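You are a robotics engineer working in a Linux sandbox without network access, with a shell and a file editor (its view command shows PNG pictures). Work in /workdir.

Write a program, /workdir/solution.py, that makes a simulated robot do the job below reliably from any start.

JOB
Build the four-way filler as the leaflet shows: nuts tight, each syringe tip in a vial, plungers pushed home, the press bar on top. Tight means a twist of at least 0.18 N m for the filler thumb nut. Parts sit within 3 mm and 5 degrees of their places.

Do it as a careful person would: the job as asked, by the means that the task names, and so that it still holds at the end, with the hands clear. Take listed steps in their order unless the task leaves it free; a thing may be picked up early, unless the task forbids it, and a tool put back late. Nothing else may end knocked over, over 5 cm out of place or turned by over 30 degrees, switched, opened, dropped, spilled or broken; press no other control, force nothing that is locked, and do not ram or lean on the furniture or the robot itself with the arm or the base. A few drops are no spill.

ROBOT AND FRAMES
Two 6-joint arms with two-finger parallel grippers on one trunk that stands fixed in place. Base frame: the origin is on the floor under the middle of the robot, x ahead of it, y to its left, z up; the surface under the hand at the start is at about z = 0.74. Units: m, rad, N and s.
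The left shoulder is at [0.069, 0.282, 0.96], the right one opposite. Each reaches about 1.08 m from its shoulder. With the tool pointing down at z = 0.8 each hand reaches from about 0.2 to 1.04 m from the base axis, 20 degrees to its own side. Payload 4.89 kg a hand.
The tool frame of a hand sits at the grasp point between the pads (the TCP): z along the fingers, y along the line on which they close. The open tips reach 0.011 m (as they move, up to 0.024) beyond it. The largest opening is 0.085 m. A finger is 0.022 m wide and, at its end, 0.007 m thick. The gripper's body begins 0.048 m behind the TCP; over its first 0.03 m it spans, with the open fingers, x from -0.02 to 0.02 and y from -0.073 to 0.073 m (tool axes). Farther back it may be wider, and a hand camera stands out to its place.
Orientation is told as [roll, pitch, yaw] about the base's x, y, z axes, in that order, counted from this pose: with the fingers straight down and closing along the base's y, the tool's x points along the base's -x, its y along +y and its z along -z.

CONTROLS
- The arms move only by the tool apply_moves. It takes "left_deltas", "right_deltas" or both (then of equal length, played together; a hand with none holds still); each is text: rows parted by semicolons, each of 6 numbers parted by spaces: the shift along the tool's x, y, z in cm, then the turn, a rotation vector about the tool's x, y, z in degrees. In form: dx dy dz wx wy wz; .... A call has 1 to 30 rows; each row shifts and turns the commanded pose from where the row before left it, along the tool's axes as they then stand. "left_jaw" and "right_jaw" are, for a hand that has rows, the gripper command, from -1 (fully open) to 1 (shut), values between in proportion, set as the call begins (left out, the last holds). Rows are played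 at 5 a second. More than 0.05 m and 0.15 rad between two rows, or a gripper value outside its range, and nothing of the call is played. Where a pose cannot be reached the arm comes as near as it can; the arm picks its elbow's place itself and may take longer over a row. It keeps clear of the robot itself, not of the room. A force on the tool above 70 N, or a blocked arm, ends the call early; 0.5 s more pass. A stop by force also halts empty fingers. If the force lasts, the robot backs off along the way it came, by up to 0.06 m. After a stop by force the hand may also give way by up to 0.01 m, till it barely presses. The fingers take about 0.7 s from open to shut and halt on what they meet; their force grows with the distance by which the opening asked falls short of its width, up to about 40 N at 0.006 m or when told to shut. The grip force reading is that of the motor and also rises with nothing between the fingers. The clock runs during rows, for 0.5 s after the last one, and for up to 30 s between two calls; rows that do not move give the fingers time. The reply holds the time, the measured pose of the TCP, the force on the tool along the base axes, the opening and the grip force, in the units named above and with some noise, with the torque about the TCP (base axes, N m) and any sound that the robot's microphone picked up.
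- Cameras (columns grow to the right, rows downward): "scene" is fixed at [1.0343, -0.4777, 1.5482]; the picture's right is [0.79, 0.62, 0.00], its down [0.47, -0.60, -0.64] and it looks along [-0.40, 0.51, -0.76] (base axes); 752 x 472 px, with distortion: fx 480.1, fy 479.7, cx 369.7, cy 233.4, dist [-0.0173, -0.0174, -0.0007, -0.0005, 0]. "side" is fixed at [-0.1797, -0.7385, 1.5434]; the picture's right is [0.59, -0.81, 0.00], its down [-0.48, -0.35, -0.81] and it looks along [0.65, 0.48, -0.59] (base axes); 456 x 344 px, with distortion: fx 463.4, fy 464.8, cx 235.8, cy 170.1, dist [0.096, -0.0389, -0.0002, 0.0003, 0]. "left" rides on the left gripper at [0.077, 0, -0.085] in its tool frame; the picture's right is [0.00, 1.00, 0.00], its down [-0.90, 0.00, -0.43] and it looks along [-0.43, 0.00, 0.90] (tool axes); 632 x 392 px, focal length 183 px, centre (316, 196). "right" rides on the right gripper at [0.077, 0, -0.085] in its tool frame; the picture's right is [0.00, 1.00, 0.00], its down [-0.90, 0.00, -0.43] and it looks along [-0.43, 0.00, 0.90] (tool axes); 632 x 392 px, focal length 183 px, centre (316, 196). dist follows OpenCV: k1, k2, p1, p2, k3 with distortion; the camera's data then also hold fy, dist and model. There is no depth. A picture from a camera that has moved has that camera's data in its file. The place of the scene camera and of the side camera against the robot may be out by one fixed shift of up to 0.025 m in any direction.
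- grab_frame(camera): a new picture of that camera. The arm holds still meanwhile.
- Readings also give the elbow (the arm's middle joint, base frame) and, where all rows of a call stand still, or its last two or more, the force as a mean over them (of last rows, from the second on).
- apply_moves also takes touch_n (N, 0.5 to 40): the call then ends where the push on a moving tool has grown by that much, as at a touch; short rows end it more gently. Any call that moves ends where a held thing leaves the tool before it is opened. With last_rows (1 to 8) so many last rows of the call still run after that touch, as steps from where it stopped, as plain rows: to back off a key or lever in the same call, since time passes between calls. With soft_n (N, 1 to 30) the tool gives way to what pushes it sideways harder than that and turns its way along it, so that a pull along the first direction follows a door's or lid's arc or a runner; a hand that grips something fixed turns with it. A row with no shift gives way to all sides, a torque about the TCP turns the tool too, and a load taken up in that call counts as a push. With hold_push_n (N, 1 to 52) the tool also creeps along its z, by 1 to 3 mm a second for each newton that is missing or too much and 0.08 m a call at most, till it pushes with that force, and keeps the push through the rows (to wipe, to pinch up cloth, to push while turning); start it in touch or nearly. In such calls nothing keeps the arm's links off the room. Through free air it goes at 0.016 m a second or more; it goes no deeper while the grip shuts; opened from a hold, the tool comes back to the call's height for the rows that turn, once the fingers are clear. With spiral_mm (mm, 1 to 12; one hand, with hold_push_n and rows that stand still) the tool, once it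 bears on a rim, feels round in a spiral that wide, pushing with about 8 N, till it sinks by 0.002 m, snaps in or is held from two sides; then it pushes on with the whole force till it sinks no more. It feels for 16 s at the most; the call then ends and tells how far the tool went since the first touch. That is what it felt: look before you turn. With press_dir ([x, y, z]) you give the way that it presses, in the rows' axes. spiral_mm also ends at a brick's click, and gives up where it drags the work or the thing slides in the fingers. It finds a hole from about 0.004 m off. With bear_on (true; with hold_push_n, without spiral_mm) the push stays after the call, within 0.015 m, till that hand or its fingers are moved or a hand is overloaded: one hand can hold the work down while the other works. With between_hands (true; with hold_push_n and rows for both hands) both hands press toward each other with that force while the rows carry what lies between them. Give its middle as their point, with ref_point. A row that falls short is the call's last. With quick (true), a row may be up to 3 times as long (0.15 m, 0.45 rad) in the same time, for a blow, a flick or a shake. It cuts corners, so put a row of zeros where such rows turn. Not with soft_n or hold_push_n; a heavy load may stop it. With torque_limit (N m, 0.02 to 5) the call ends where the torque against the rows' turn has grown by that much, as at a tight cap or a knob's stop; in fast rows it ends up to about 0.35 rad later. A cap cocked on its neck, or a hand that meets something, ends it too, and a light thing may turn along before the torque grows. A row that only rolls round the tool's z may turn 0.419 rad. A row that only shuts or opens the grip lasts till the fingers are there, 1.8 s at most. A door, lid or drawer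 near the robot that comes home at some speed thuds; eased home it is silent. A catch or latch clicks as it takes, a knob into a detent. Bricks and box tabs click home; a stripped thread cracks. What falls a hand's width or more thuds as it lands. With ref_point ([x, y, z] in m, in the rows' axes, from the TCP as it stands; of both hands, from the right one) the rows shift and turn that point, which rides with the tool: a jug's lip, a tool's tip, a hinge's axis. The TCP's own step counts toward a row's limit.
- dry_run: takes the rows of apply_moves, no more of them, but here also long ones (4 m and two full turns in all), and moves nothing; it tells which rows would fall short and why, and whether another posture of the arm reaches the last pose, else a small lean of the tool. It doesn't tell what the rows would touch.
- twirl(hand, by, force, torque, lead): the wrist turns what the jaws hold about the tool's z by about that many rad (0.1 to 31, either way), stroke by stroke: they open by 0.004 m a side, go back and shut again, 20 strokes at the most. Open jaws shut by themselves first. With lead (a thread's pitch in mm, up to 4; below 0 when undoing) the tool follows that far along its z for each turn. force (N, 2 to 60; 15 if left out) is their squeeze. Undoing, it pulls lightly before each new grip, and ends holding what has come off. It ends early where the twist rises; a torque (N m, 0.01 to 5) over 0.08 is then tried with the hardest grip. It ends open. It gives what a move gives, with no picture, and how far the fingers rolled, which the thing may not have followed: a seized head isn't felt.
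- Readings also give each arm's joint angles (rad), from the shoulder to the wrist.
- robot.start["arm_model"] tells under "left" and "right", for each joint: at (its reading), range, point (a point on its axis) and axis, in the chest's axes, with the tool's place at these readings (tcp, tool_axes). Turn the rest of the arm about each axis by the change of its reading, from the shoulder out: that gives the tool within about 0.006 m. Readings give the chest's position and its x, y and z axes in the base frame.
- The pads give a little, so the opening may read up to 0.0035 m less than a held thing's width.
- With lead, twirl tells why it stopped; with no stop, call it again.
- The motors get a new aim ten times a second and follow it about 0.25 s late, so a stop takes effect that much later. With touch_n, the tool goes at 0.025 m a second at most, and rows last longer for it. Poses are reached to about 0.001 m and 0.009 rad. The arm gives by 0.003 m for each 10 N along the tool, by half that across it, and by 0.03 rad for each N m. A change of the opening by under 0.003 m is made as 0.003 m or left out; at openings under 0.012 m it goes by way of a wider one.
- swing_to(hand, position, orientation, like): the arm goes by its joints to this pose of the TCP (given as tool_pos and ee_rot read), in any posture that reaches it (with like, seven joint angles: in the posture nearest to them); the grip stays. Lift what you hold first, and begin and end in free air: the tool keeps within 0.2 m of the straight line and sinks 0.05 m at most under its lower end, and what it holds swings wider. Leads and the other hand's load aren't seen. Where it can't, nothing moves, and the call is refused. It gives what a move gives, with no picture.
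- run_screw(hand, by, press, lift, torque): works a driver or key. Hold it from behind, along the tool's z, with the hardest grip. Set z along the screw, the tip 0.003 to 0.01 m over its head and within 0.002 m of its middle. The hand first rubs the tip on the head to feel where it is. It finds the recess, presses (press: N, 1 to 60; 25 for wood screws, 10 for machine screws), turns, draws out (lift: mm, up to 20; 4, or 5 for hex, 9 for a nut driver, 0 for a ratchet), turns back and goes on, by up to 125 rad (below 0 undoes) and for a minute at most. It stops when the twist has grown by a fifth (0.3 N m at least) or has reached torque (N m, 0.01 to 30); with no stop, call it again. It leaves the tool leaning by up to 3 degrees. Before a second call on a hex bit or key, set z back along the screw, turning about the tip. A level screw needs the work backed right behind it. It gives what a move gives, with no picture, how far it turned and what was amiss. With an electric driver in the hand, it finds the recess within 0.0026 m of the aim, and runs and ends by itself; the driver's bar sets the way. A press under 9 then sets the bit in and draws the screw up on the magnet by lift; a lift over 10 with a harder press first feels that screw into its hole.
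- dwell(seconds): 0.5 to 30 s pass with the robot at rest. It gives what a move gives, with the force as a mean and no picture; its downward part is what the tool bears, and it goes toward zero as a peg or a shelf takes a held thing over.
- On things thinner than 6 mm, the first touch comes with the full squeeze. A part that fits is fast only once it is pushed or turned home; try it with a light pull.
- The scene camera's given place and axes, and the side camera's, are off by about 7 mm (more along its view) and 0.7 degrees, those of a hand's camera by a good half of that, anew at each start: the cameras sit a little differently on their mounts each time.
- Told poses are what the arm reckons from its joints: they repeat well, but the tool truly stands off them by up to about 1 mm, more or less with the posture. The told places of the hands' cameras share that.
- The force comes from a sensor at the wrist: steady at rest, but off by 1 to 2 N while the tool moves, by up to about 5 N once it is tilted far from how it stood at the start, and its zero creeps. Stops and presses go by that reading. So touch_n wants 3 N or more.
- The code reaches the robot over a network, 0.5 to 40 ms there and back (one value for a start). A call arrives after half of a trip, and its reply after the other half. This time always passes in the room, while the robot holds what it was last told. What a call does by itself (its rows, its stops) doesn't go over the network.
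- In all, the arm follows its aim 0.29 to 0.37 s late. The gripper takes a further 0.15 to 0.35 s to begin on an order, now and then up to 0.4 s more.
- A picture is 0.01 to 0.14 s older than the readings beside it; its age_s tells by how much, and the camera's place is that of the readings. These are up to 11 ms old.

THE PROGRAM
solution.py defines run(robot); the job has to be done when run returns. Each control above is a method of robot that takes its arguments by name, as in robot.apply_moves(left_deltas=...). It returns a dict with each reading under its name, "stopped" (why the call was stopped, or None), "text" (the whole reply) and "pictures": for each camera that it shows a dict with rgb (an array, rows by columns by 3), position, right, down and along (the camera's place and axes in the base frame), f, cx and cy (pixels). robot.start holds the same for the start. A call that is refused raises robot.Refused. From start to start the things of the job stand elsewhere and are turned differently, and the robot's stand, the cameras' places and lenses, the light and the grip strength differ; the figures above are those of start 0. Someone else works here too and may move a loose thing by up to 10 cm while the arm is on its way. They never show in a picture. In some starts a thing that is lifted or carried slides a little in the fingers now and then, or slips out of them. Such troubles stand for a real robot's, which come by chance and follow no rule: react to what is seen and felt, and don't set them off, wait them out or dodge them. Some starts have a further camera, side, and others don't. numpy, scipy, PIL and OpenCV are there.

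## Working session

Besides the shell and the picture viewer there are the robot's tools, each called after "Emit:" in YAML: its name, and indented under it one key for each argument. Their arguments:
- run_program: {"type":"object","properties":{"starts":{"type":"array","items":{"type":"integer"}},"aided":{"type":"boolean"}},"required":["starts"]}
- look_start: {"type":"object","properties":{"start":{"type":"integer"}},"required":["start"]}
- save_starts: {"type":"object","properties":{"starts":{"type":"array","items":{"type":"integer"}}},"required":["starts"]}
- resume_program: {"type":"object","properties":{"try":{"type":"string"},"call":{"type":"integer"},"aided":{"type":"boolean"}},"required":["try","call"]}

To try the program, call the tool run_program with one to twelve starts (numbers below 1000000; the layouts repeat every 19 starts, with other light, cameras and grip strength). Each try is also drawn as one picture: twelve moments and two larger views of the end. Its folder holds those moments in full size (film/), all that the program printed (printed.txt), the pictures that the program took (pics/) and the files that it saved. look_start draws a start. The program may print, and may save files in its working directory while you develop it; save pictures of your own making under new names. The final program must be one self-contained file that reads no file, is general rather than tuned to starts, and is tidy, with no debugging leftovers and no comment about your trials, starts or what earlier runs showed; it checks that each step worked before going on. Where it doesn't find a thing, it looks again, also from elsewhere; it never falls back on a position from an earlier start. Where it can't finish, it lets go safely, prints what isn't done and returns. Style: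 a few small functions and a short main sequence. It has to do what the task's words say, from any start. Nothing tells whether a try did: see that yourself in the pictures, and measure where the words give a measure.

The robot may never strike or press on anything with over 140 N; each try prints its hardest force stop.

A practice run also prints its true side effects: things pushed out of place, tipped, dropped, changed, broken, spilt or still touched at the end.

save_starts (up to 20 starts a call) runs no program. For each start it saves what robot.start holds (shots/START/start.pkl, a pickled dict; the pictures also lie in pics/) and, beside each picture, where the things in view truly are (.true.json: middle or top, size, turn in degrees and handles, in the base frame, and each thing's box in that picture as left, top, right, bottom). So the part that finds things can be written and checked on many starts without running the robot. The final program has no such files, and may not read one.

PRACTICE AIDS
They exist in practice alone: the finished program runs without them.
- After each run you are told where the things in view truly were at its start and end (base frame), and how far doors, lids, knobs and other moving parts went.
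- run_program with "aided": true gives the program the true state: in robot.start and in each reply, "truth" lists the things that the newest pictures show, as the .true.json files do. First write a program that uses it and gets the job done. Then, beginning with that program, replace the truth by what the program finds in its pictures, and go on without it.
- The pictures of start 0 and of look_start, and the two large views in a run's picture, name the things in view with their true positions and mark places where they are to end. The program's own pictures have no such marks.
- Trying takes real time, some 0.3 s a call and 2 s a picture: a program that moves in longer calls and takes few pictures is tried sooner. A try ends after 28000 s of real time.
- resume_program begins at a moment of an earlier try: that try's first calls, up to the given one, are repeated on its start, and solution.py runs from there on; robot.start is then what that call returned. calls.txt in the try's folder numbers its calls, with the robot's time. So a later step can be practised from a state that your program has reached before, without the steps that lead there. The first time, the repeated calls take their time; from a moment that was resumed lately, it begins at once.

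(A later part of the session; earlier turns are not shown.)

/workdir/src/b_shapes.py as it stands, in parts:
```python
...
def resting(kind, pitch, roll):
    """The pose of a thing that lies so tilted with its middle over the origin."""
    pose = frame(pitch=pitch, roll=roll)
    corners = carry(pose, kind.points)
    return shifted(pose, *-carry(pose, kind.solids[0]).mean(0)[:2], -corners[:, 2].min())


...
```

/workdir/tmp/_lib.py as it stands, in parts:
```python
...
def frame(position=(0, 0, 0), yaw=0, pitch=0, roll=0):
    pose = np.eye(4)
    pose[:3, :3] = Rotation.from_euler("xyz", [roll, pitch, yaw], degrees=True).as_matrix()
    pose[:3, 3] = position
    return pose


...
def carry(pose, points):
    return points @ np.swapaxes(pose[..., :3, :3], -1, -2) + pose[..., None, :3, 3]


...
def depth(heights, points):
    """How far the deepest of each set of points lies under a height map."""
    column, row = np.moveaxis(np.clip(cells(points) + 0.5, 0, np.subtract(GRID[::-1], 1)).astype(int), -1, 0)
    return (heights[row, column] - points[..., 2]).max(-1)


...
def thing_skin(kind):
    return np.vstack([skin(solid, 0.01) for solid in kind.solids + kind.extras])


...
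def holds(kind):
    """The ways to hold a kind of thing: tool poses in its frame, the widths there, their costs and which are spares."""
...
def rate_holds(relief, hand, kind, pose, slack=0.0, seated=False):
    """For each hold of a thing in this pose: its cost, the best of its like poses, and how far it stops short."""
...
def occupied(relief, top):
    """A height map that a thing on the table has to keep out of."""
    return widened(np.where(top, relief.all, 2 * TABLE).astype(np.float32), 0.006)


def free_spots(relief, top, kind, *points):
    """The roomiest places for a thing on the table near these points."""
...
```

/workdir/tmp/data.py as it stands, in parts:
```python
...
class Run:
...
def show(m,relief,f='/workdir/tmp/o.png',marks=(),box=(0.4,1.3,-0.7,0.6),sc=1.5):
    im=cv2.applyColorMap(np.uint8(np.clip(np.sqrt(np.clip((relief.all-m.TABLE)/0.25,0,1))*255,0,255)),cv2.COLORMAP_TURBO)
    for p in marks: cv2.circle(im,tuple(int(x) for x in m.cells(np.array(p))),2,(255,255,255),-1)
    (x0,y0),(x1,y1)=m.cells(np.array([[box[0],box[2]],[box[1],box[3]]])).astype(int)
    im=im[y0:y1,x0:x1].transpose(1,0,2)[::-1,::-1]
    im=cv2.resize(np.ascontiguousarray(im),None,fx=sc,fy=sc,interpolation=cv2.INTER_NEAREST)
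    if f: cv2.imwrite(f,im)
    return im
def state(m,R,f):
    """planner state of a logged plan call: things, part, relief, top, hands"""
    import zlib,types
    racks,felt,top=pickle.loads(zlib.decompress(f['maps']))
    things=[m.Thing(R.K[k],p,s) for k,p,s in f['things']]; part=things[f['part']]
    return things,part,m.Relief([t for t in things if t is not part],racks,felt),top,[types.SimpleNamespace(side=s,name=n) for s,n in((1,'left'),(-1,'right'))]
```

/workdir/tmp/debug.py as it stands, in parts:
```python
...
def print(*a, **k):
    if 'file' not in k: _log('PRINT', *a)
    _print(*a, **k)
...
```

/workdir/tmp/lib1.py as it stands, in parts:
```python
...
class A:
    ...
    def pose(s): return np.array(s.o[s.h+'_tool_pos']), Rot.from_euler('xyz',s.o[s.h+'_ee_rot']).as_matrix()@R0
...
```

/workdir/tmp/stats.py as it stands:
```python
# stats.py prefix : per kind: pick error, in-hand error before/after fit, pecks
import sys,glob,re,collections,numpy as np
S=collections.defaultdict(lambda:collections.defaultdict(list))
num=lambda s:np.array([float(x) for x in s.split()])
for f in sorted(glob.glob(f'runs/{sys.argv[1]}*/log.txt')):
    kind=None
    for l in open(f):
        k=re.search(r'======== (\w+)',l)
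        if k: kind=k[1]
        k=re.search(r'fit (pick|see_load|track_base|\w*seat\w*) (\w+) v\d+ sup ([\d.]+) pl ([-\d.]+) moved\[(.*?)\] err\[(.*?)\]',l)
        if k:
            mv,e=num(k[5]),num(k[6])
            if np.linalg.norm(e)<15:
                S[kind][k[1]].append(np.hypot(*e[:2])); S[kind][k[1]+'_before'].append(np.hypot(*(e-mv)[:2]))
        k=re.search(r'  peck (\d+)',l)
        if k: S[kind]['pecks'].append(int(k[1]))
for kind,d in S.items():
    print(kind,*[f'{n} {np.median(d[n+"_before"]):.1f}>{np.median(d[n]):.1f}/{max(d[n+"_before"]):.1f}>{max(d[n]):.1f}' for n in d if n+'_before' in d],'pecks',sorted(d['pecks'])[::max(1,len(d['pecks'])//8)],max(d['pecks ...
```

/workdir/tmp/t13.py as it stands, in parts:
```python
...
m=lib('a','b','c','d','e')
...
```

Emit:
run_program:
  starts: [21,22,23,26,29,30,32,33,34,36]
  aided: true

```text
start 21: the program ran to its end; ended at 1560 s after 517 calls; force stops 0; side effects: none; picture: runs/030_start21/film.png
truly, at the start (base frame, m): filler base middle [0.733, -0.059, 0.751], turned 84.0 degrees; filler upright middle [0.816, -0.354, 0.824], turned -109.0 degrees; filler upright middle [0.795, -0.414, 0.824], turned -109.0 degrees; syringe plate middle [0.658, -0.422, 0.76], turned -84.0 degrees; glass vial middle [0.634, -0.056, 0.773], turned 143.0 degrees; syringe barrel middle [0.83, 0.285, 0.789], turned -92.0 degrees; glass vial middle [0.726, 0.272, 0.773], turned -52.0 degrees; syringe barrel middle [0.829, 0.237, 0.789], turned -92.0 degrees; glass vial middle [0.731, 0.313, 0.773], turned 6.0 degrees; syringe barrel middle [0.827, 0.189, 0.789], turned -92.0 degrees; glass vial middle [0.51, -0.033, 0.773], turned -28.0 degrees; syringe barrel middle [0.826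, 0.141, 0.789], turned -92.0 degrees; press bar middle [0.528, -0.422, 0.755], turned 98.0 degrees; filler thumb nut middle [0.485, -0.249, 0.748], turned 43.0 degrees; filler thumb nut middle [0.716, -0.241, 0.748], turned -103.0 degrees; filler plunger middle [0.64, 0.279, 0.791], turned -88.0 degrees
truly, at the end (base frame, m): filler base middle [0.733, -0.059, 0.751], turned 84.0 degrees; filler upright middle [0.722, -0.163, 0.824], turned -97.0 degrees; filler upright middle [0.744, 0.045, 0.824], turned -97.0 degrees; syringe plate middle [0.733, -0.058, 0.885], turned 84.0 degrees; glass vial middle [0.727, -0.119, 0.779], turned 77.0 degrees; syringe barrel middle [0.738, 0.001, 0.848], turned -96.0 degrees; glass vial middle [0.735, -0.039, 0.779], turned 96.0 degrees; syringe barrel middle [0.735, -0.038, 0.848], turned -96.0 degrees; glass vial middle [0.74, 0.001, 0.779], turned -37.0 degrees; syringe barrel middle [0.73, -0.079, 0.848], turned -96.0 degrees; glass vial middle [0.731, -0.079, 0.779], turned -3.0 degrees; syringe barrel middle [0.726, -0.119, 0.848], turned -96.0 degrees; press bar middle [0.732, -0.059, 0.909], turned -96.0 degrees; filler thumb nut middle [0.744, 0.045, 0.897], turned 39.0 degrees; filler thumb nut middle [0.722, -0.163, 0.897], turned 152.0 degrees; filler plunger middle [0.738, 0.001, 0.86], turned 33.0 degrees

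start 22: the program ran to its end; ended at 1583 s after 484 calls; force stops 0; side effects: none; picture: runs/030_start22/film.png
truly, at the start (base frame, m): filler base middle [0.658, -0.118, 0.751], turned 85.0 degrees; filler upright middle [0.705, -0.39, 0.824], turned -93.0 degrees; filler upright middle [0.702, -0.454, 0.824], turned -93.0 degrees; syringe plate middle [0.594, -0.422, 0.76], turned -100.0 degrees; glass vial middle [0.516, 0.319, 0.773], turned 101.0 degrees; syringe barrel middle [0.706, 0.28, 0.789], turned -84.0 degrees; glass vial middle [0.559, 0.059, 0.773], turned -147.0 degrees; syringe barrel middle [0.711, 0.232, 0.789], turned -84.0 degrees; glass vial middle [0.757, 0.072, 0.773], turned 96.0 degrees; syringe barrel middle [0.716, 0.184, 0.789], turned -84.0 degrees; glass vial middle [0.476, -0.061, 0.773], turned -55.0 degrees; syringe barrel middle [0.722, 0.136, 0.789], turned -84.0 degrees; press bar middle [0.447, -0.433, 0.749], turned -117.0 degrees; filler thumb nut middle [0.538, 0.0, 0.748], turned 73.0 degrees; filler thumb nut middle [0.482, -0.283, 0.748], turned 167.0 degrees; filler plunger middle [0.634, 0.307, 0.791], turned -95.0 degrees
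truly, at the end (base frame, m): filler base middle [0.658, -0.118, 0.751], turned 85.0 degrees; filler upright middle [0.649, -0.223, 0.824], turned -96.0 degrees; filler upright middle [0.667, -0.014, 0.824], turned -96.0 degrees; syringe plate middle [0.657, -0.118, 0.885], turned -95.0 degrees; glass vial middle [0.663, -0.059, 0.779], turned -35.0 degrees; syringe barrel middle [0.662, -0.058, 0.848], turned -96.0 degrees; glass vial middle [0.657, -0.138, 0.779], turned -27.0 degrees; syringe barrel middle [0.659, -0.097, 0.848], turned -95.0 degrees; glass vial middle [0.66, -0.098, 0.779], turned -100.0 degrees; syringe barrel middle [0.656, -0.137, 0.848], turned -94.0 degrees; glass vial middle [0.653, -0.178, 0.779], turned -178.0 degrees; syringe barrel middle [0.652, -0.178, 0.848], turned -96.0 degrees; press bar middle [0.657, -0.117, 0.909], turned -95.0 degrees; filler thumb nut middle [0.667, -0.014, 0.897], turned 49.0 degrees; filler thumb nut middle [0.649, -0.223, 0.897], turned -19.0 degrees; filler plunger middle [0.662, -0.058, 0.86], turned 80.0 degrees

start 23: the program ran to its end; ended at 1426 s after 438 calls; force stops 0; side effects: none; picture: runs/030_start23/film.png
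truly, at the start (base frame, m): filler base middle [0.712, -0.019, 0.751], turned 10.0 degrees; filler upright middle [0.856, -0.328, 0.824], turned -77.0 degrees; filler upright middle [0.87, -0.391, 0.824], turned -77.0 degrees; syringe plate middle [0.693, -0.413, 0.76], turned -85.0 degrees; glass vial middle [0.546, 0.153, 0.773], turned 29.0 degrees; syringe barrel middle [0.821, 0.286, 0.789], turned -94.0 degrees; glass vial middle [0.892, 0.112, 0.773], turned -126.0 degrees; syringe barrel middle [0.817, 0.238, 0.789], turned -94.0 degrees; glass vial middle [0.727, 0.319, 0.773], turned -103.0 degrees; syringe barrel middle [0.814, 0.19, 0.789], turned -94.0 degrees; glass vial middle [0.911, 0.002, 0.773], turned 174.0 degrees; syringe barrel middle [0.81, 0.142, 0.789], turned -94.0 degrees; press bar middle [0.558, -0.448, 0.758], turned -112.0 degrees; filler thumb nut middle [0.559, -0.16, 0.748], turned -34.0 degrees; filler thumb nut middle [0.9, -0.133, 0.748], turned 54.0 degrees; filler plunger middle [0.695, 0.246, 0.791], turned -80.0 degrees
truly, at the end (base frame, m): filler base middle [0.713, -0.019, 0.751], turned 10.0 degrees; filler upright middle [0.609, -0.038, 0.824], turned 10.0 degrees; filler upright middle [0.816, 0.0, 0.824], turned 10.0 degrees; syringe plate middle [0.713, -0.019, 0.885], turned -169.0 degrees; glass vial middle [0.653, -0.029, 0.779], turned 54.0 degrees; syringe barrel middle [0.772, -0.008, 0.848], turned -169.0 degrees; glass vial middle [0.732, -0.015, 0.779], turned -86.0 degrees; syringe barrel middle [0.733, -0.015, 0.848], turned -169.0 degrees; glass vial middle [0.771, -0.009, 0.779], turned 145.0 degrees; syringe barrel middle [0.693, -0.023, 0.848], turned -169.0 degrees; glass vial middle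 [0.693, -0.022, 0.779], turned 64.0 degrees; syringe barrel middle [0.653, -0.03, 0.848], turned -169.0 degrees; press bar middle [0.712, -0.019, 0.909], turned 11.0 degrees; filler thumb nut middle [0.609, -0.038, 0.897], turned -31.0 degrees; filler thumb nut middle [0.816, 0.0, 0.897], turned 81.0 degrees; filler plunger middle [0.772, -0.008, 0.86], turned -70.0 degrees

start 26: the program ran to its end; ended at 1433 s after 446 calls; force stops 0; side effects: none; picture: runs/030_start26/film.png
truly, at the start (base frame, m): filler base middle [0.764, -0.061, 0.751], turned -86.0 degrees; filler upright middle [0.805, -0.311, 0.824], turned -86.0 degrees; filler upright middle [0.809, -0.375, 0.824], turned -86.0 degrees; syringe plate middle [0.675, -0.361, 0.76], turned -70.0 degrees; glass vial middle [0.895, 0.357, 0.773], turned -166.0 degrees; syringe barrel middle [0.756, 0.337, 0.789], turned -76.0 degrees; glass vial middle [0.603, 0.016, 0.773], turned 72.0 degrees; syringe barrel middle [0.768, 0.29, 0.789], turned -76.0 degrees; glass vial middle [0.775, 0.138, 0.773], turned -50.0 degrees; syringe barrel middle [0.779, 0.244, 0.789], turned -76.0 degrees; glass vial middle [0.617, 0.083, 0.773], turned 14.0 degrees; syringe barrel middle [0.791, 0.197, 0.789], turned -76.0 degrees; press bar middle [0.588, -0.359, 0.765], turned -85.0 degrees; filler thumb nut middle [0.495, -0.178, 0.748], turned 120.0 degrees; filler thumb nut middle [0.849, -0.229, 0.748], turned 127.0 degrees; filler plunger middle [0.683, 0.347, 0.791], turned -91.0 degrees
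truly, at the end (base frame, m): filler base middle [0.764, -0.061, 0.751], turned -86.0 degrees; filler upright middle [0.772, -0.166, 0.824], turned -86.0 degrees; filler upright middle [0.756, 0.043, 0.824], turned -87.0 degrees; syringe plate middle [0.764, -0.061, 0.885], turned 95.0 degrees; glass vial middle [0.759, -0.001, 0.779], turned -43.0 degrees; syringe barrel middle [0.758, -0.001, 0.848], turned 97.0 degrees; glass vial middle [0.768, -0.121, 0.779], turned 44.0 degrees; syringe barrel middle [0.762, -0.041, 0.848], turned -85.0 degrees; glass vial middle [0.765, -0.081, 0.779], turned -27.0 degrees; syringe barrel middle [0.765, -0.081, 0.848], turned -83.0 degrees; glass vial middle [0.762, -0.041, 0.779], turned -96.0 degrees; syringe barrel middle [0.769, -0.12, 0.848], turned -87.0 degrees; press bar middle [0.764, -0.062, 0.909], turned 95.0 degrees; filler thumb nut middle [0.756, 0.043, 0.897], turned 161.0 degrees; filler thumb nut middle [0.772, -0.166, 0.897], turned 157.0 degrees; filler plunger middle [0.758, -0.001, 0.86], turned 141.0 degrees

start 29: the program ran to its end; ended at 1798 s after 592 calls; force stops 0; side effects: none; picture: runs/030_start29/film.png
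truly, at the start (base frame, m): filler base middle [0.833, -0.071, 0.751], turned -60.0 degrees; filler upright middle [0.915, -0.264, 0.824], turned -95.0 degrees; filler upright middle [0.91, -0.327, 0.824], turned -95.0 degrees; syringe plate middle [0.792, -0.393, 0.76], turned -92.0 degrees; glass vial middle [0.689, -0.056, 0.773], turned -131.0 degrees; syringe barrel middle [0.892, 0.296, 0.789], turned -92.0 degrees; glass vial middle [1.028, 0.162, 0.773], turned -19.0 degrees; syringe barrel middle [0.89, 0.248, 0.789], turned -92.0 degrees; glass vial middle [0.74, 0.378, 0.773], turned 54.0 degrees; syringe barrel middle [0.889, 0.2, 0.789], turned -92.0 degrees; glass vial middle [0.617, 0.049, 0.773], turned 133.0 degrees; syringe barrel middle [0.887, 0.152, 0.789], turned -92.0 degrees; press bar middle [0.71, -0.439, 0.765], turned 95.0 degrees; filler thumb nut middle [0.647, -0.223, 0.748], turned 13.0 degrees; filler thumb nut middle [0.583, -0.317, 0.748], turned 48.0 degrees; filler plunger middle [0.786, 0.3, 0.791], turned -82.0 degrees
truly, at the end (base frame, m): filler base middle [0.833, -0.071, 0.751], turned -60.0 degrees; filler upright middle [0.886, -0.162, 0.824], turned -60.0 degrees; filler upright middle [0.781, 0.02, 0.824], turned -61.0 degrees; syringe plate middle [0.833, -0.071, 0.885], turned 120.0 degrees; glass vial middle [0.863, -0.123, 0.779], turned 122.0 degrees; syringe barrel middle [0.802, -0.02, 0.848], turned 120.0 degrees; glass vial middle [0.824, -0.054, 0.779], turned -47.0 degrees; syringe barrel middle [0.823, -0.054, 0.848], turned -61.0 degrees; glass vial middle [0.804, -0.019, 0.779], turned -114.0 degrees; syringe barrel middle [0.843, -0.089, 0.848], turned -60.0 degrees; glass vial middle [0.844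, -0.088, 0.779], turned -19.0 degrees; syringe barrel middle [0.863, -0.123, 0.848], turned -60.0 degrees; press bar middle [0.833, -0.071, 0.909], turned -59.0 degrees; filler thumb nut middle [0.886, -0.162, 0.897], turned -137.0 degrees; filler thumb nut middle [0.781, 0.02, 0.897], turned -37.0 degrees; filler plunger middle [0.802, -0.02, 0.86], turned 79.0 degrees
Setback: the plate slipped out of the fingers
Setback: the plate slipped out of the fingers

start 30: the program ran to its end; ended at 1515 s after 498 calls; force stops 0; side effects: none; picture: runs/030_start30/film.png
truly, at the start (base frame, m): filler base middle [0.749, -0.027, 0.751], turned -97.0 degrees; filler upright middle [0.873, -0.249, 0.824], turned -92.0 degrees; filler upright middle [0.87, -0.312, 0.824], turned -92.0 degrees; syringe plate middle [0.688, -0.356, 0.76], turned -107.0 degrees; glass vial middle [0.605, 0.106, 0.773], turned 130.0 degrees; syringe barrel middle [0.823, 0.327, 0.789], turned -99.0 degrees; glass vial middle [1.027, 0.242, 0.773], turned -91.0 degrees; syringe barrel middle [0.816, 0.279, 0.789], turned -99.0 degrees; glass vial middle [0.751, 0.462, 0.773], turned -107.0 degrees; syringe barrel middle [0.809, 0.232, 0.789], turned -99.0 degrees; glass vial middle [0.871, 0.031, 0.773], turned 27.0 degrees; syringe barrel middle [0.802, 0.184, 0.789], turned -99.0 degrees; press bar middle [0.578, -0.337, 0.761], turned -56.0 degrees; filler thumb nut middle [0.649, -0.172, 0.748], turned -60.0 degrees; filler thumb nut middle [0.888, -0.132, 0.748], turned -35.0 degrees; filler plunger middle [0.705, 0.323, 0.791], turned -87.0 degrees
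truly, at the end (base frame, m): filler base middle [0.749, -0.027, 0.751], turned -97.0 degrees; filler upright middle [0.736, -0.131, 0.824], turned -97.0 degrees; filler upright middle [0.762, 0.077, 0.824], turned -98.0 degrees; syringe plate middle [0.749, -0.028, 0.885], turned -96.0 degrees; glass vial middle [0.747, -0.048, 0.779], turned -118.0 degrees; syringe barrel middle [0.756, 0.031, 0.848], turned -97.0 degrees; glass vial middle [0.751, -0.007, 0.779], turned -144.0 degrees; syringe barrel middle [0.751, -0.008, 0.848], turned 84.0 degrees; glass vial middle [0.757, 0.033, 0.779], turned 65.0 degrees; syringe barrel middle [0.746, -0.048, 0.848], turned -95.0 degrees; glass vial middle [0.741, -0.087, 0.779], turned 156.0 degrees; syringe barrel middle [0.742, -0.087, 0.848], turned -95.0 degrees; press bar middle [0.748, -0.028, 0.909], turned -96.0 degrees; filler thumb nut middle [0.736, -0.131, 0.897], turned -144.0 degrees; filler thumb nut middle [0.762, 0.077, 0.897], turned -143.0 degrees; filler plunger middle [0.756, 0.031, 0.86], turned 143.0 degrees

start 32: the program ran to its end; ended at 2513 s after 894 calls; force stops 0; side effects: none; picture: runs/030_start32/film.png
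truly, at the start (base frame, m): filler base middle [0.778, -0.247, 0.751], turned -180.0 degrees; filler upright middle [0.866, -0.426, 0.824], turned -99.0 degrees; filler upright middle [0.856, -0.49, 0.824], turned -99.0 degrees; syringe plate middle [0.722, -0.487, 0.76], turned -95.0 degrees; glass vial middle [0.935, 0.118, 0.773], turned 44.0 degrees; syringe barrel middle [0.797, 0.223, 0.789], turned -92.0 degrees; glass vial middle [0.62, 0.327, 0.773], turned -4.0 degrees; syringe barrel middle [0.795, 0.175, 0.789], turned -92.0 degrees; glass vial middle [0.771, -0.07, 0.773], turned -86.0 degrees; syringe barrel middle [0.793, 0.127, 0.789], turned -92.0 degrees; glass vial middle [0.665, 0.004, 0.773], turned 55.0 degrees; syringe barrel middle [0.792, 0.079, 0.789], turned -92.0 degrees; press bar middle [0.602, -0.437, 0.749], turned 63.0 degrees; filler thumb nut middle [0.852, -0.006, 0.748], turned -61.0 degrees; filler thumb nut middle [0.555, -0.134, 0.748], turned 46.0 degrees; filler plunger middle [0.694, 0.213, 0.791], turned -87.0 degrees
truly, at the end (base frame, m): filler base middle [0.778, -0.248, 0.751], turned -180.0 degrees; filler upright middle [0.673, -0.248, 0.824], turned -1.0 degrees; filler upright middle [0.883, -0.247, 0.824], turned -1.0 degrees; syringe plate middle [0.778, -0.247, 0.885], turned -180.0 degrees; glass vial middle [0.798, -0.248, 0.779], turned 127.0 degrees; syringe barrel middle [0.797, -0.246, 0.848], turned -179.0 degrees; glass vial middle [0.838, -0.248, 0.779], turned 85.0 degrees; syringe barrel middle [0.746, -0.118, 0.749], turned 50.0 degrees; glass vial middle [0.718, -0.248, 0.779], turned -157.0 degrees; syringe barrel middle [0.758, -0.247, 0.848], turned -180.0 degrees; glass vial middle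 [0.758, -0.248, 0.779], turned -89.0 degrees; syringe barrel middle [0.718, -0.247, 0.848], turned -180.0 degrees; press bar middle [0.602, -0.437, 0.749], turned 63.0 degrees; filler thumb nut middle [0.883, -0.247, 0.897], turned 132.0 degrees; filler thumb nut middle [0.673, -0.248, 0.897], turned -4.0 degrees; filler plunger middle [0.694, 0.213, 0.791], turned -87.0 degrees
Setback: the barrel slipped out of the fingers
Setback: no barrel is within reach
Setback: no barrel is within reach
Setback: no barrel is within reach
Setback: no barrel is within reach
Setback: no barrel is within reach
Setback: no barrel is within reach
Setback: no barrel is within reach
Setback: no barrel is within reach
Setback: no barrel is within reach
Setback: no barrel is within reach
Not mounted: barrel, plunger, plunger, plunger, plunger, bar

start 33: the program ran to its end; ended at 1507 s after 471 calls; force stops 0; side effects: none; picture: runs/030_start33/film.png
truly, at the start (base frame, m): filler base middle [0.701, -0.189, 0.751], turned -93.0 degrees; filler upright middle [0.772, -0.414, 0.824], turned -74.0 degrees; filler upright middle [0.789, -0.476, 0.824], turned -74.0 degrees; syringe plate middle [0.654, -0.517, 0.76], turned -102.0 degrees; glass vial middle [0.674, 0.297, 0.773], turned 3.0 degrees; syringe barrel middle [0.799, 0.257, 0.789], turned -91.0 degrees; glass vial middle [0.787, -0.031, 0.773], turned -61.0 degrees; syringe barrel middle [0.798, 0.209, 0.789], turned -91.0 degrees; glass vial middle [0.499, 0.0, 0.773], turned 25.0 degrees; syringe barrel middle [0.797, 0.161, 0.789], turned -91.0 degrees; glass vial middle [0.505, -0.061, 0.773], turned 42.0 degrees; syringe barrel middle [0.796, 0.113, 0.789], turned -91.0 degrees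; press bar middle [0.527, -0.524, 0.749], turned 82.0 degrees; filler thumb nut middle [0.559, -0.007, 0.748], turned -127.0 degrees; filler thumb nut middle [0.818, -0.225, 0.748], turned -24.0 degrees; filler plunger middle [0.664, 0.172, 0.791], turned -97.0 degrees
truly, at the end (base frame, m): filler base middle [0.701, -0.189, 0.751], turned -93.0 degrees; filler upright middle [0.696, -0.294, 0.824], turned -93.0 degrees; filler upright middle [0.705, -0.084, 0.824], turned -93.0 degrees; syringe plate middle [0.7, -0.189, 0.885], turned -92.0 degrees; glass vial middle [0.704, -0.13, 0.779], turned 43.0 degrees; syringe barrel middle [0.703, -0.13, 0.848], turned 88.0 degrees; glass vial middle [0.698, -0.248, 0.779], turned 152.0 degrees; syringe barrel middle [0.7, -0.17, 0.848], turned 89.0 degrees; glass vial middle [0.701, -0.169, 0.779], turned -80.0 degrees; syringe barrel middle [0.699, -0.209, 0.848], turned 88.0 degrees; glass vial middle [0.7, -0.209, 0.779], turned 58.0 degrees; syringe barrel middle [0.697, -0.249, 0.848], turned 86.0 degrees; press bar middle [0.7, -0.189, 0.909], turned -92.0 degrees; filler thumb nut middle [0.705, -0.084, 0.897], turned 72.0 degrees; filler thumb nut middle [0.696, -0.294, 0.897], turned -20.0 degrees; filler plunger middle [0.703, -0.13, 0.86], turned 179.0 degrees

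start 34: the program ran to its end; ended at 1694 s after 528 calls; force stops 0; side effects: none; picture: runs/030_start34/film.png
truly, at the start (base frame, m): filler base middle [0.744, -0.082, 0.751], turned 85.0 degrees; filler upright middle [0.848, -0.329, 0.824], turned -103.0 degrees; filler upright middle [0.834, -0.392, 0.824], turned -103.0 degrees; syringe plate middle [0.736, -0.384, 0.76], turned -92.0 degrees; glass vial middle [0.913, 0.332, 0.773], turned 11.0 degrees; syringe barrel middle [0.811, 0.307, 0.789], turned -92.0 degrees; glass vial middle [0.528, 0.201, 0.773], turned 123.0 degrees; syringe barrel middle [0.809, 0.259, 0.789], turned -92.0 degrees; glass vial middle [0.597, 0.059, 0.773], turned 149.0 degrees; syringe barrel middle [0.808, 0.211, 0.789], turned -92.0 degrees; glass vial middle [0.727, 0.092, 0.773], turned 155.0 degrees; syringe barrel middle [0.806, 0.163, 0.789], turned -92.0 degrees; press bar middle [0.596, -0.216, 0.749], turned 130.0 degrees; filler thumb nut middle [0.82, 0.095, 0.748], turned -156.0 degrees; filler thumb nut middle [0.847, -0.103, 0.748], turned 101.0 degrees; filler plunger middle [0.709, 0.315, 0.791], turned -77.0 degrees
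truly, at the end (base frame, m): filler base middle [0.744, -0.082, 0.751], turned 85.0 degrees; filler upright middle [0.735, -0.186, 0.824], turned -96.0 degrees; filler upright middle [0.753, 0.023, 0.824], turned -96.0 degrees; syringe plate middle [0.743, -0.081, 0.885], turned 85.0 degrees; glass vial middle [0.749, -0.022, 0.779], turned -124.0 degrees; syringe barrel middle [0.749, -0.022, 0.848], turned -95.0 degrees; glass vial middle [0.745, -0.062, 0.779], turned 137.0 degrees; syringe barrel middle [0.745, -0.061, 0.848], turned -95.0 degrees; glass vial middle [0.742, -0.102, 0.779], turned 174.0 degrees; syringe barrel middle [0.74, -0.1, 0.848], turned 85.0 degrees; glass vial middle [0.738, -0.141, 0.779], turned 30.0 degrees; syringe barrel middle [0.738, -0.14, 0.848], turned 85.0 degrees; press bar middle [0.742, -0.081, 0.909], turned -95.0 degrees; filler thumb nut middle [0.753, 0.023, 0.897], turned 158.0 degrees; filler thumb nut middle [0.735, -0.186, 0.897], turned 12.0 degrees; filler plunger middle [0.749, -0.022, 0.86], turned 143.0 degrees

start 36: the program ran to its end; ended at 1476 s after 472 calls; force stops 0; side effects: none; picture: runs/030_start36/film.png
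truly, at the start (base frame, m): filler base middle [0.723, -0.015, 0.751], turned 179.0 degrees; filler upright middle [0.765, -0.256, 0.824], turned -76.0 degrees; filler upright middle [0.781, -0.318, 0.824], turned -76.0 degrees; syringe plate middle [0.638, -0.379, 0.76], turned -96.0 degrees; glass vial middle [0.501, 0.146, 0.773], turned 24.0 degrees; syringe barrel middle [0.802, 0.32, 0.789], turned -106.0 degrees; glass vial middle [0.529, 0.395, 0.773], turned 150.0 degrees; syringe barrel middle [0.789, 0.274, 0.789], turned -106.0 degrees; glass vial middle [0.6, 0.103, 0.773], turned -162.0 degrees; syringe barrel middle [0.776, 0.228, 0.789], turned -106.0 degrees; glass vial middle [0.512, 0.346, 0.773], turned 1.0 degrees; syringe barrel middle [0.763, 0.182, 0.789], turned -106.0 degrees; press bar middle [0.491, -0.439, 0.756], turned 48.0 degrees; filler thumb nut middle [0.521, 0.015, 0.748], turned 87.0 degrees; filler thumb nut middle [0.757, -0.144, 0.748], turned -174.0 degrees; filler plunger middle [0.669, 0.241, 0.791], turned -95.0 degrees
truly, at the end (base frame, m): filler base middle [0.723, -0.015, 0.751], turned 179.0 degrees; filler upright middle [0.618, -0.013, 0.824], turned -2.0 degrees; filler upright middle [0.828, -0.017, 0.824], turned -2.0 degrees; syringe plate middle [0.724, -0.014, 0.885], turned 179.0 degrees; glass vial middle [0.703, -0.015, 0.779], turned 168.0 degrees; syringe barrel middle [0.785, -0.016, 0.848], turned 178.0 degrees; glass vial middle [0.783, -0.016, 0.779], turned 6.0 degrees; syringe barrel middle [0.744, -0.014, 0.848], turned 179.0 degrees; glass vial middle [0.663, -0.014, 0.779], turned -148.0 degrees; syringe barrel middle [0.705, -0.014, 0.848], turned 180.0 degrees; glass vial middle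 [0.744, -0.015, 0.779], turned -52.0 degrees; syringe barrel middle [0.665, -0.014, 0.848], turned 179.0 degrees; press bar middle [0.725, -0.014, 0.909], turned 179.0 degrees; filler thumb nut middle [0.618, -0.013, 0.897], turned 133.0 degrees; filler thumb nut middle [0.828, -0.017, 0.897], turned 48.0 degrees; filler plunger middle [0.785, -0.016, 0.86], turned 176.0 degrees
```

```bash
cd /workdir && grep -n -B12 -A40 -m1 "barrel slipped" runs/030_start32/log.txt | cut -c1-220; python3 tmp/stats.py 030; grep -h "flange_turn" runs/030_*/log.txt | awk '{print $4, $NF}' | tr '\n' ';'
```

```text
150- 290  1031   fit see_load barrel v75 sup 0.17 pl -0.11 moved[1.1 0.1 0.5] err[-0.1  0.6  0.5] tilt 0.8/1 yaw 0.1
151- 290  1031   fit track_base plate v75 sup 1.00 pl 0.83 moved[-0.2  0.1 -0. ] err[-0.2 -0.  -0. ] tilt 0.0/0 yaw 0.1
152- 292  1037   peck 1 -0.5 ..
153- 292  1037   in at [0. 0. 0.]
154- 293  1042 release -0.7 F[-0.1, -0.1, 0.4] M[0.02, 0.01, -0.02]
155- 296  1045   fit in_seat flange v76 sup 0.89 pl 0.00 moved[0.2 0.4 0. ] 
156- 296  1045 in_seat True
157- 296  1045 mount ======== barrel 20
158- 296  1045 plan right w29 tilt 15/15 seated True short 11 from[796.  174.4 746. ] lean 0 to[ 797.9 -247.   805. ]
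159- 298  1050   fit pick barrel v77 sup 0.80 pl 0.59 moved[-0.7  1.  -0. ] err[0.4 0.4 0. ] tilt 0.0/0 yaw -0.0
160- 301  1054 pick gap 28.8 off[-0.3  0.   0.1]
161- 302  1058   * apply_moves stopped in row 19 (right hand): the held thing left the tool; the commanded pose is now the measured one [ 780.4 -169.3  964. ] heard: thud
162: 302  1058 PRINT Setback: the barrel slipped out of the fingers
163- 349  1147   fit find_leaflet leaflet v98 sup 0.75 pl 0.52 moved[-2.   2.1 -0. ] 
164- 349  1147   found bar 1.95[,602.1,-437.7,750.5]L0 err[ 0.1 -0.7  1.5] tilt 0.0/0 yaw 0.3
165- 349  1147   found plunger 1.30[702.4,68.4,789.5]L0 1.25[694.4,212.4,789.5]L0 1.09[697.2,164.6,789.5]L0 0.99[699.6,116.6,789.5]L0 
166- 349  1147   fit find barrel v94 sup 0.03 pl 0.00 moved[-2.7 -2.2  2.7] err[ 64.5 -32.2  37. ] tilt 19.4/88 yaw 60.3
167- 349  1147   fit find barrel v94 sup 0.03 pl 0.01 moved[-3.3 -1.8  1.5] err[ 54.3 -46.5  41. ] tilt 0.0/88 yaw 66.2
168- 349  1147   found barrel 1.68[,711.6,-141.6,749.8]L88 1.48[798.1,222.3,793.,]L0 
169- 349  1147 mount ======== barrel 20
170- 356  1182   fit examine barrel v100 sup 0.95 pl 0.73 moved[-0.2  0.2 -0.9] err[-0.   0.4 -0.2] tilt 88.0/88 yaw 0.6
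171- 356  1182   fit examine barrel v100 sup 0.86 pl 0.71 moved[ 0.3 -0.3  1.3] err[ 0.1  0.4 -0.4] tilt 90.0/88 yaw 83.7
172- 356  1182   found barrel 1.68[,711.4,-141.4,749.,]L88 err[ 0.   0.4 -0.1] tilt 88.0/88 yaw 2.7
173- 356  1182 plan None
174- 356  1182 plan right w29 tilt 30/30 seated True short 13 from[798.1 222.3 746. ] lean 0 to[ 797.9 -247.   805. ]
175- 358  1194   fit pick barrel v102 sup 0.88 pl 0.59 moved[-0.9  1.2 -0. ] err[0.2 0.5 0. ] tilt 0.0/0 yaw -0.9
176- 361  1199 pick gap 28.8 off[ 0.   0.  -0.2]
177- 363  1204   fit see_load barrel v103 sup 0.29 pl -0.03 moved[ 0.6 -0.1  1.3] err[ 0.6 -0.1  1.6] tilt 0.3/0 yaw -0.1
178- 363  1204   fit track_base plate v103 sup 0.96 pl 0.71 moved[-0.5  0.4 -0. ] err[-0.6  0.3 -0. ] tilt 0.0/0 yaw 0.1
179- 365  1210   peck 1 -0.6 ..
180- 365  1210   in at [0. 0. 0.]
181- 366  1215 release -0.9 F[1.0, 0.2, -0.2] M[-0.02, 0.11, -0.05]
182- 369  1218   fit in_seat flange v104 sup 0.88 pl 0.00 moved[-0.7  1.  -0. ] 
183- 369  1218 in_seat True
184- 369  1218 mount ======== barrel 60
185- 375  1237   fit examine barrel v106 sup 0.95 pl 0.74 moved[ 0.1 -0.  -0. ] err[ 0.1  0.4 -0.2] tilt 87.8/88 yaw 2.8
186- 375  1237   fit examine barrel v106 sup 0.88 pl 0.72 moved[ 0.2 -0.2  1.4] err[ 0.1  0.4 -0.4] tilt 90.0/88 yaw 84.7
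187- 375  1237   found barrel 1.69[,711.5,-141.4,749.,]L88 0.81[502.7,-34.,766.5]L90 err[ 0.1  0.4 -0.2] tilt 87.8/88 yaw 2.8
188- 375  1237 plan None
189- 375  1237 PRINT Setback: no barrel is within reach
190- 423  1337   fit find_leaflet leaflet v128 sup 0.77 pl 0.54 moved[-1.8  0.2 -0. ] 
191- 423  1337   found bar 1.95[,602.3,-437.8,750.9]L0 err[ 0.3 -0.8  1.9] tilt 0.0/0 yaw 0.1
192- 423  1337   found plunger 1.32[701.7,68.6,789.5]L0 1.27[694.6,212.7,789.5]L0 1.13[697.3,164.6,789.5]L0 1.07[699.5,116.6,789.5]L0 
193- 423  1337   fit find barrel v126 sup 0.91 pl 0.72 moved[ 0.  -0.1  0.1] err[ 0.1  0.3 -0.1] tilt 87.9/88 yaw 3.0
194- 423  1337   fit find barrel v126 sup 0.84 pl 0.70 moved[ 0.2 -0.2  1.2] err[ 0.2  0.3 -0.4] tilt 90.0/88 yaw 82.1
195- 423  1337   found barrel 1.63[,711.5,-141.5,749.1]L88 err[ 0.1  0.3 -0.1] tilt 87.9/88 yaw 3.0
196- 423  1337 mount ======== barrel 60
197- 429  1369   fit examine barrel v130 sup 0.94 pl 0.71 moved[-0.1 -0.  -0.2] err[ 0.   0.3 -0.3] tilt 87.8/88 yaw 2.7
198- 429  1369   fit examine barrel v130 sup 0.84 pl 0.69 moved[ 0.3 -0.3  1.4] err[ 0.1  0.2 -0.6] tilt 90.0/88 yaw 84.6
199- 429  1369   found barrel 1.65[,711.4,-141.5,748.9]L88 1.18[514.8,93.7,754.7]L90 err[ 0.   0.3 -0.3] tilt 87.7/88 yaw 2.7
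200- 429  1369 plan None
201- 429  1369 PRINT Setback: no barrel is within reach
202- 477  1469   fit find_leaflet leaflet v152 sup 0.77 pl 0.54 moved[-1.8  0.3 -0. ] 
vial pick 1.2>0.9/2.5>3.2 see_load 0.9>1.2/2.2>2.6 track_base 0.6>0.8/1.4>1.9 in_seat 0.8>1.4/2.3>9.6 pecks [1, 1, 1, 1, 1, 2, 4, 9] 13
upright pick 0.8>0.6/1.5>1.3 see_load 0.8>0.6/1.3>1.3 track_base 0.8>0.8/1.5>1.9 in_seat 0.8>1.0/1.7>2.7 pecks [1, 1, 1, 2, 2, 3, 3, 3, 3, 6] 6
plate pick 0.5>0.6/0.9>0.8 see_load 0.6>0.5/1.1>0.7 in_seat 0.3>0.4/1.3>0.9 pecks [1, 1, 1, 1, 1, 1, 1, 1, 1, 1] 1
nut pick 0.3>0.8/1.2>1.5 see_load 0.7>0.9/2.2>2.5 track_base 0.5>0.8/1.7>2.7 pecks [1, 1, 1, 1, 1, 1, 1, 1, 1, 1] 1
barrel pick 1.3>0.7/1.8>1.9 see_load 0.9>0.8/1.8>2.8 track_base 0.7>0.7/1.9>1.4 pecks [1, 1, 1, 1, 1, 1, 1, 1, 1, 1] 3
plunger track_base 0.6>0.8/1.5>1.8 pick 1.5>1.1/1.9>1.8 see_load 1.2>1.2/2.3>2.2 pecks [1, 1, 1, 1, 1, 1, 1, 2, 4] 25
bar pick 0.7>0.5/1.1>1.4 see_load 0.7>1.1/2.1>1.5 track_base 0.9>0.1/0.9>0.1 in_seat 0.6>0.6/1.8>1.7 pecks [1, 1, 1, 1, 1, 4, 4, 4, 5] 5
1.7 0.2;0.1 0.2;0.8 0.2;-2.8 3.3;0.1 0.3;6.5 -5.7;-1.3 1.3;1.0 -0.7;-0.3 0.2;-2.1 1.2;-0.3 -0.5;0.4 -0.5;3.1 -3.5;0.0 -0.5;-0.1 -0.5;-1.1 2.1;1.3 -1.9;-3.2 3.1;0.6 0.1;2.9 -3.8;1.6 -1.8;3.1 -3.6;0.3 0.4;0.9 0.4;-0.4 1.5;3.6 -2.4;-3.5 0.6;2.9 -3.4;0.3 0.6;1.9 -1.4;0.9 -0.4;0.3 -0.3;-5.1 2.7;2.9 -2.3;-0.9 0.7;-21.8 21.6;-0.9 1.6;0.3 -0.3;4.5 -5.3;0.9 -1.3;-1.1 -0.4;-0.4 -0.1;3.4 -3.1;0.8 -0.1;10.0 -10.1;0.3 -0.1;-0.4 -0.1;-0.7 0.1;0.7 -0.9;-1.3 0.1;-4.5 2.1;3.7 -2.9;-1.4 1.1;
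```

View /workdir/runs/030_start32/film.png

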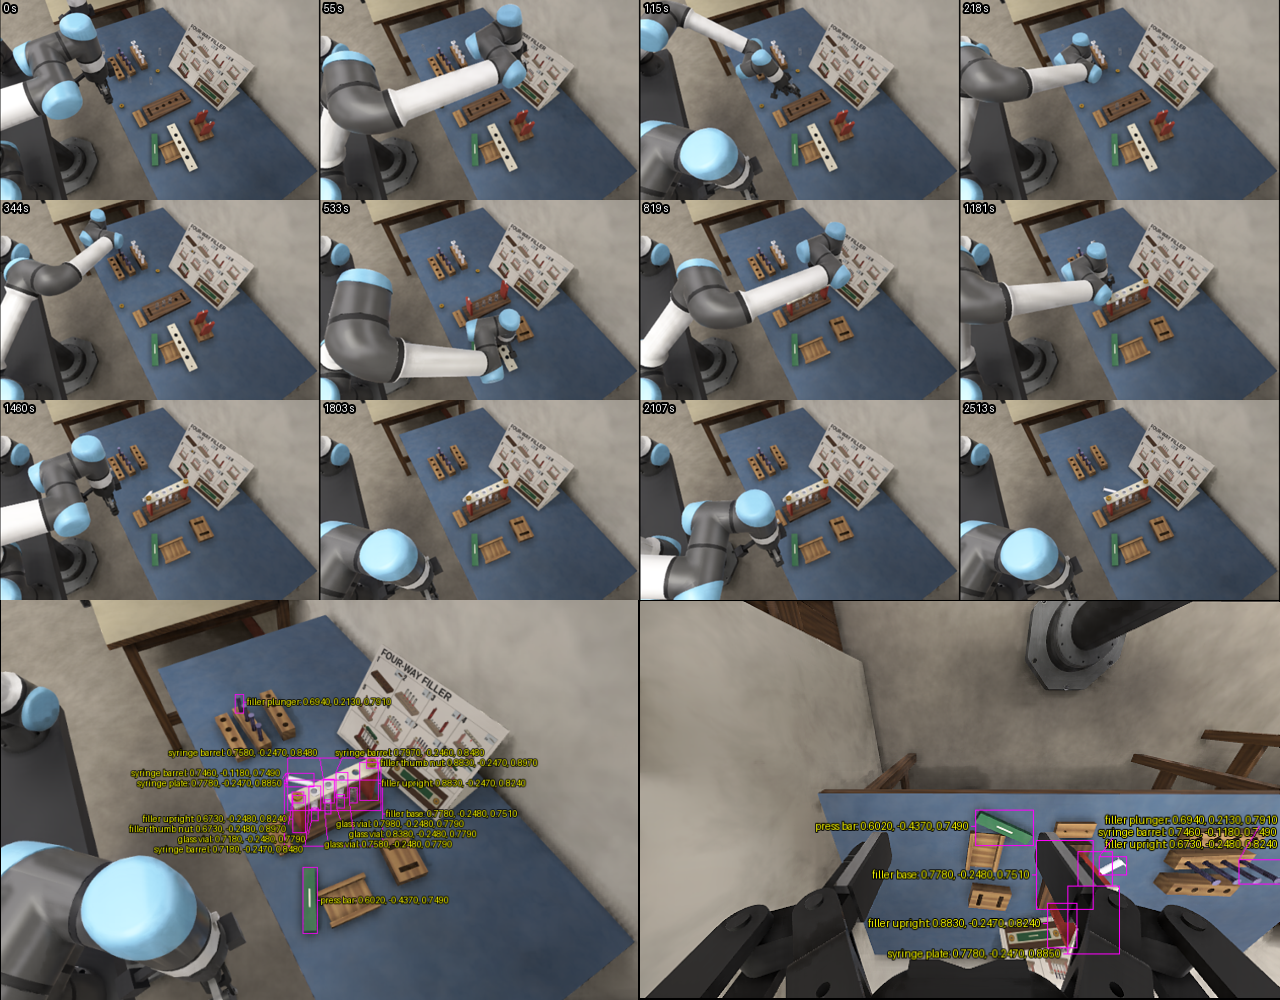

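```bash
cd /workdir && cat tmp/t13.py | head -20; cat > tmp/t22.py <<'P'
from t13 import *
R=Run(m,sys.argv[1]); F=[f for f in R.F if f['who']=='plan' and not f['ok']]
for f in (F[0],F[-1]):
    things,part,relief,top,H=state(m,R,f); K=part.kind
    print(K.name,part.pose.round(3))
    tools,widths,own,spare=m.holds(K)
    A=[m.rate_holds(relief,h,K,part.pose)[0] for h in H]; B=[m.rate_holds(relief,h,K,f['seat'],K.entry/2,True)[0] for h in H]
    print('start',[np.isfinite(a).sum() for a in A],'seat',[np.isfinite(a).sum() for a in B])
    tl=np.degrees(np.arccos(-tools[:,2,2]))
    for a,b in zip(A,B):
        print('  start',sorted({(round(w*1000),round(t)) for w,t in zip(widths[np.isfinite(a)],tl[np.isfinite(a)])}))
        print('  seat',sorted({(round(w*1000),round(t)) for w,t in zip(widths[np.isfinite(b)],tl[np.isfinite(b)])}))
    spots=list(m.free_spots(relief,top,K,*[part.pose[:2,3],f['seat'][:2,3]]*2)); print(spots)
    for sp in spots:
        for rest in K.rests:
            out=[]
            for yaw in range(0,360,45):
                p=m.frame((*sp,m.TABLE),yaw)@m.resting(K,*rest)
                C=[m.rate_holds(relief,h,K,p,.006)[0] for h in H]
                out.append(f"{int(m.depth(m.occupied(relief,top),m.carry(p,m.thing_skin(K)))<.001)}:{sum(np.isfinite(a+c).sum() for a,c in zip(A,C))}/{sum(np.isfinite(a+c).sum() for a,c in zip(B,C))}")
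            print(rest,*out)
show(m,relief,marks=[part.middle,*spots])
P
python3 tmp/t22.py runs/030_start32
```

```text
import sys; sys.path.insert(0,'/workdir/tmp')
from data import *
m=lib('a','b','c','d','e')
def load(kind):
    S=[];Rs={}
    for e in pickle.load(open('tmp/exam.pkl','rb')):
        if e['kind']!=kind: continue
        R=Rs.get(e['run']) or Rs.setdefault(e['run'],Run(m,e['run']))
        vs=[R.view(i) for i in e['views']]
        T=[t for v in vs for t in v.truth or [] if t['name'].split()[-1]==kind]
        if not T: continue
        t=min(T,key=lambda t:np.linalg.norm(t['centre']-e['start'][:3,3]))
        if np.linalg.norm(t['centre']-e['start'][:3,3])>.04+.06*(kind!='nut'): continue
        for v in vs: v.cover([m.Thing(R.K[k],p) for k,p,s in e['things']])
        S.append((e,vs,t))
    return S
if __name__=='__main__':
    S=load('nut'); print(len(S),[t['tilt'] for e,v,t in S])
    for lo,hub,dia,top in ((8,12.5,26,16),(7,13,26,16),(6,13,26,16),(6,13,25.5,16),(6,13,25,16),(7,13,25.5,16),(7,13,25,16)):
        K=m.Kind('nut','brass',[m.disc(dia,lo,top),m.disc(hub,0,lo)]); r=[]
barrel [[-0.144  0.417 -0.897  0.754]
 [ 0.217 -0.872 -0.44  -0.121]
 [-0.966 -0.258  0.036  0.747]
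 [ 0.     0.     0.     1.   ]]
start [np.int64(0), np.int64(0)] seat [np.int64(49), np.int64(98)]
  start []
  seat [(21, 45), (21, 60), (29, 45), (29, 60)]
  start []
  seat [(21, 0), (21, 15), (21, 30), (21, 45), (21, 60), (29, 0), (29, 15), (29, 30), (29, 45)]
[array([ 0.744, -0.116]), array([ 0.624, -0.116]), array([ 0.756, -0.368]), array([ 0.784, -0.614])]
(90, 0) 1:0/0 1:0/7 1:0/22 1:0/27 1:0/22 1:0/0 1:0/0 1:0/0
(0, 90) 1:0/0 1:0/0 1:0/0 1:0/14 1:0/56 1:0/63 1:0/56 1:0/0
(90, 0) 1:0/5 1:0/22 1:0/27 1:0/27 1:0/22 1:0/25 1:0/0 1:0/0
(0, 90) 1:0/0 1:0/0 1:0/21 1:0/56 1:0/63 1:0/63 1:0/58 1:0/61
(90, 0) 1:0/0 1:0/0 1:0/0 1:0/0 1:0/0 1:0/10 1:0/10 1:0/5
(0, 90) 1:0/35 1:0/28 1:0/7 1:0/0 1:0/0 1:0/0 1:0/14 1:0/35
(90, 0) 1:0/0 1:0/5 1:0/10 1:0/5 1:0/7 1:0/10 1:0/10 1:0/0
(0, 90) 1:0/35 1:0/6 1:0/0 1:0/28 1:0/35 1:0/28 1:0/31 1:0/35
barrel [[ 0.191 -0.678 -0.709  0.776]
 [ 0.23  -0.672  0.704 -0.148]
 [-0.954 -0.298  0.027  0.748]
 [ 0.     0.     0.     1.   ]]
start [np.int64(0), np.int64(0)] seat [np.int64(21), np.int64(91)]
  start []
  seat [(21, 60), (29, 60)]
  start []
  seat [(21, 0), (21, 15), (21, 30), (21, 45), (21, 60), (29, 0), (29, 15), (29, 30), (29, 45)]
[array([ 0.744, -0.114]), array([ 0.756, -0.368]), array([ 0.624, -0.118]), array([ 0.784, -0.614])]
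(90, 0) 1:0/0 1:0/7 1:0/12 1:0/17 1:0/12 1:0/0 1:0/0 1:0/0
(0, 90) 1:0/0 1:0/0 1:0/0 1:0/14 1:0/42 1:0/49 1:0/42 1:0/0
(90, 0) 1:0/0 1:0/0 1:0/0 1:0/0 1:0/0 1:0/10 1:0/10 1:0/5
(0, 90) 1:0/35 1:0/28 1:0/7 1:0/0 1:0/0 1:0/0 1:0/14 1:0/35
(90, 0) 1:0/5 1:0/12 1:0/17 1:0/17 1:0/12 1:0/15 1:0/0 1:0/0
(0, 90) 1:0/0 1:0/0 1:0/19 1:0/42 1:0/49 1:0/49 1:0/44 1:0/47
(90, 0) 1:0/0 1:0/5 1:0/10 1:0/5 1:0/7 1:0/10 1:0/10 1:0/0
(0, 90) 1:0/35 1:0/6 1:0/0 1:0/28 1:0/35 1:0/28 1:0/31 1:0/35
```

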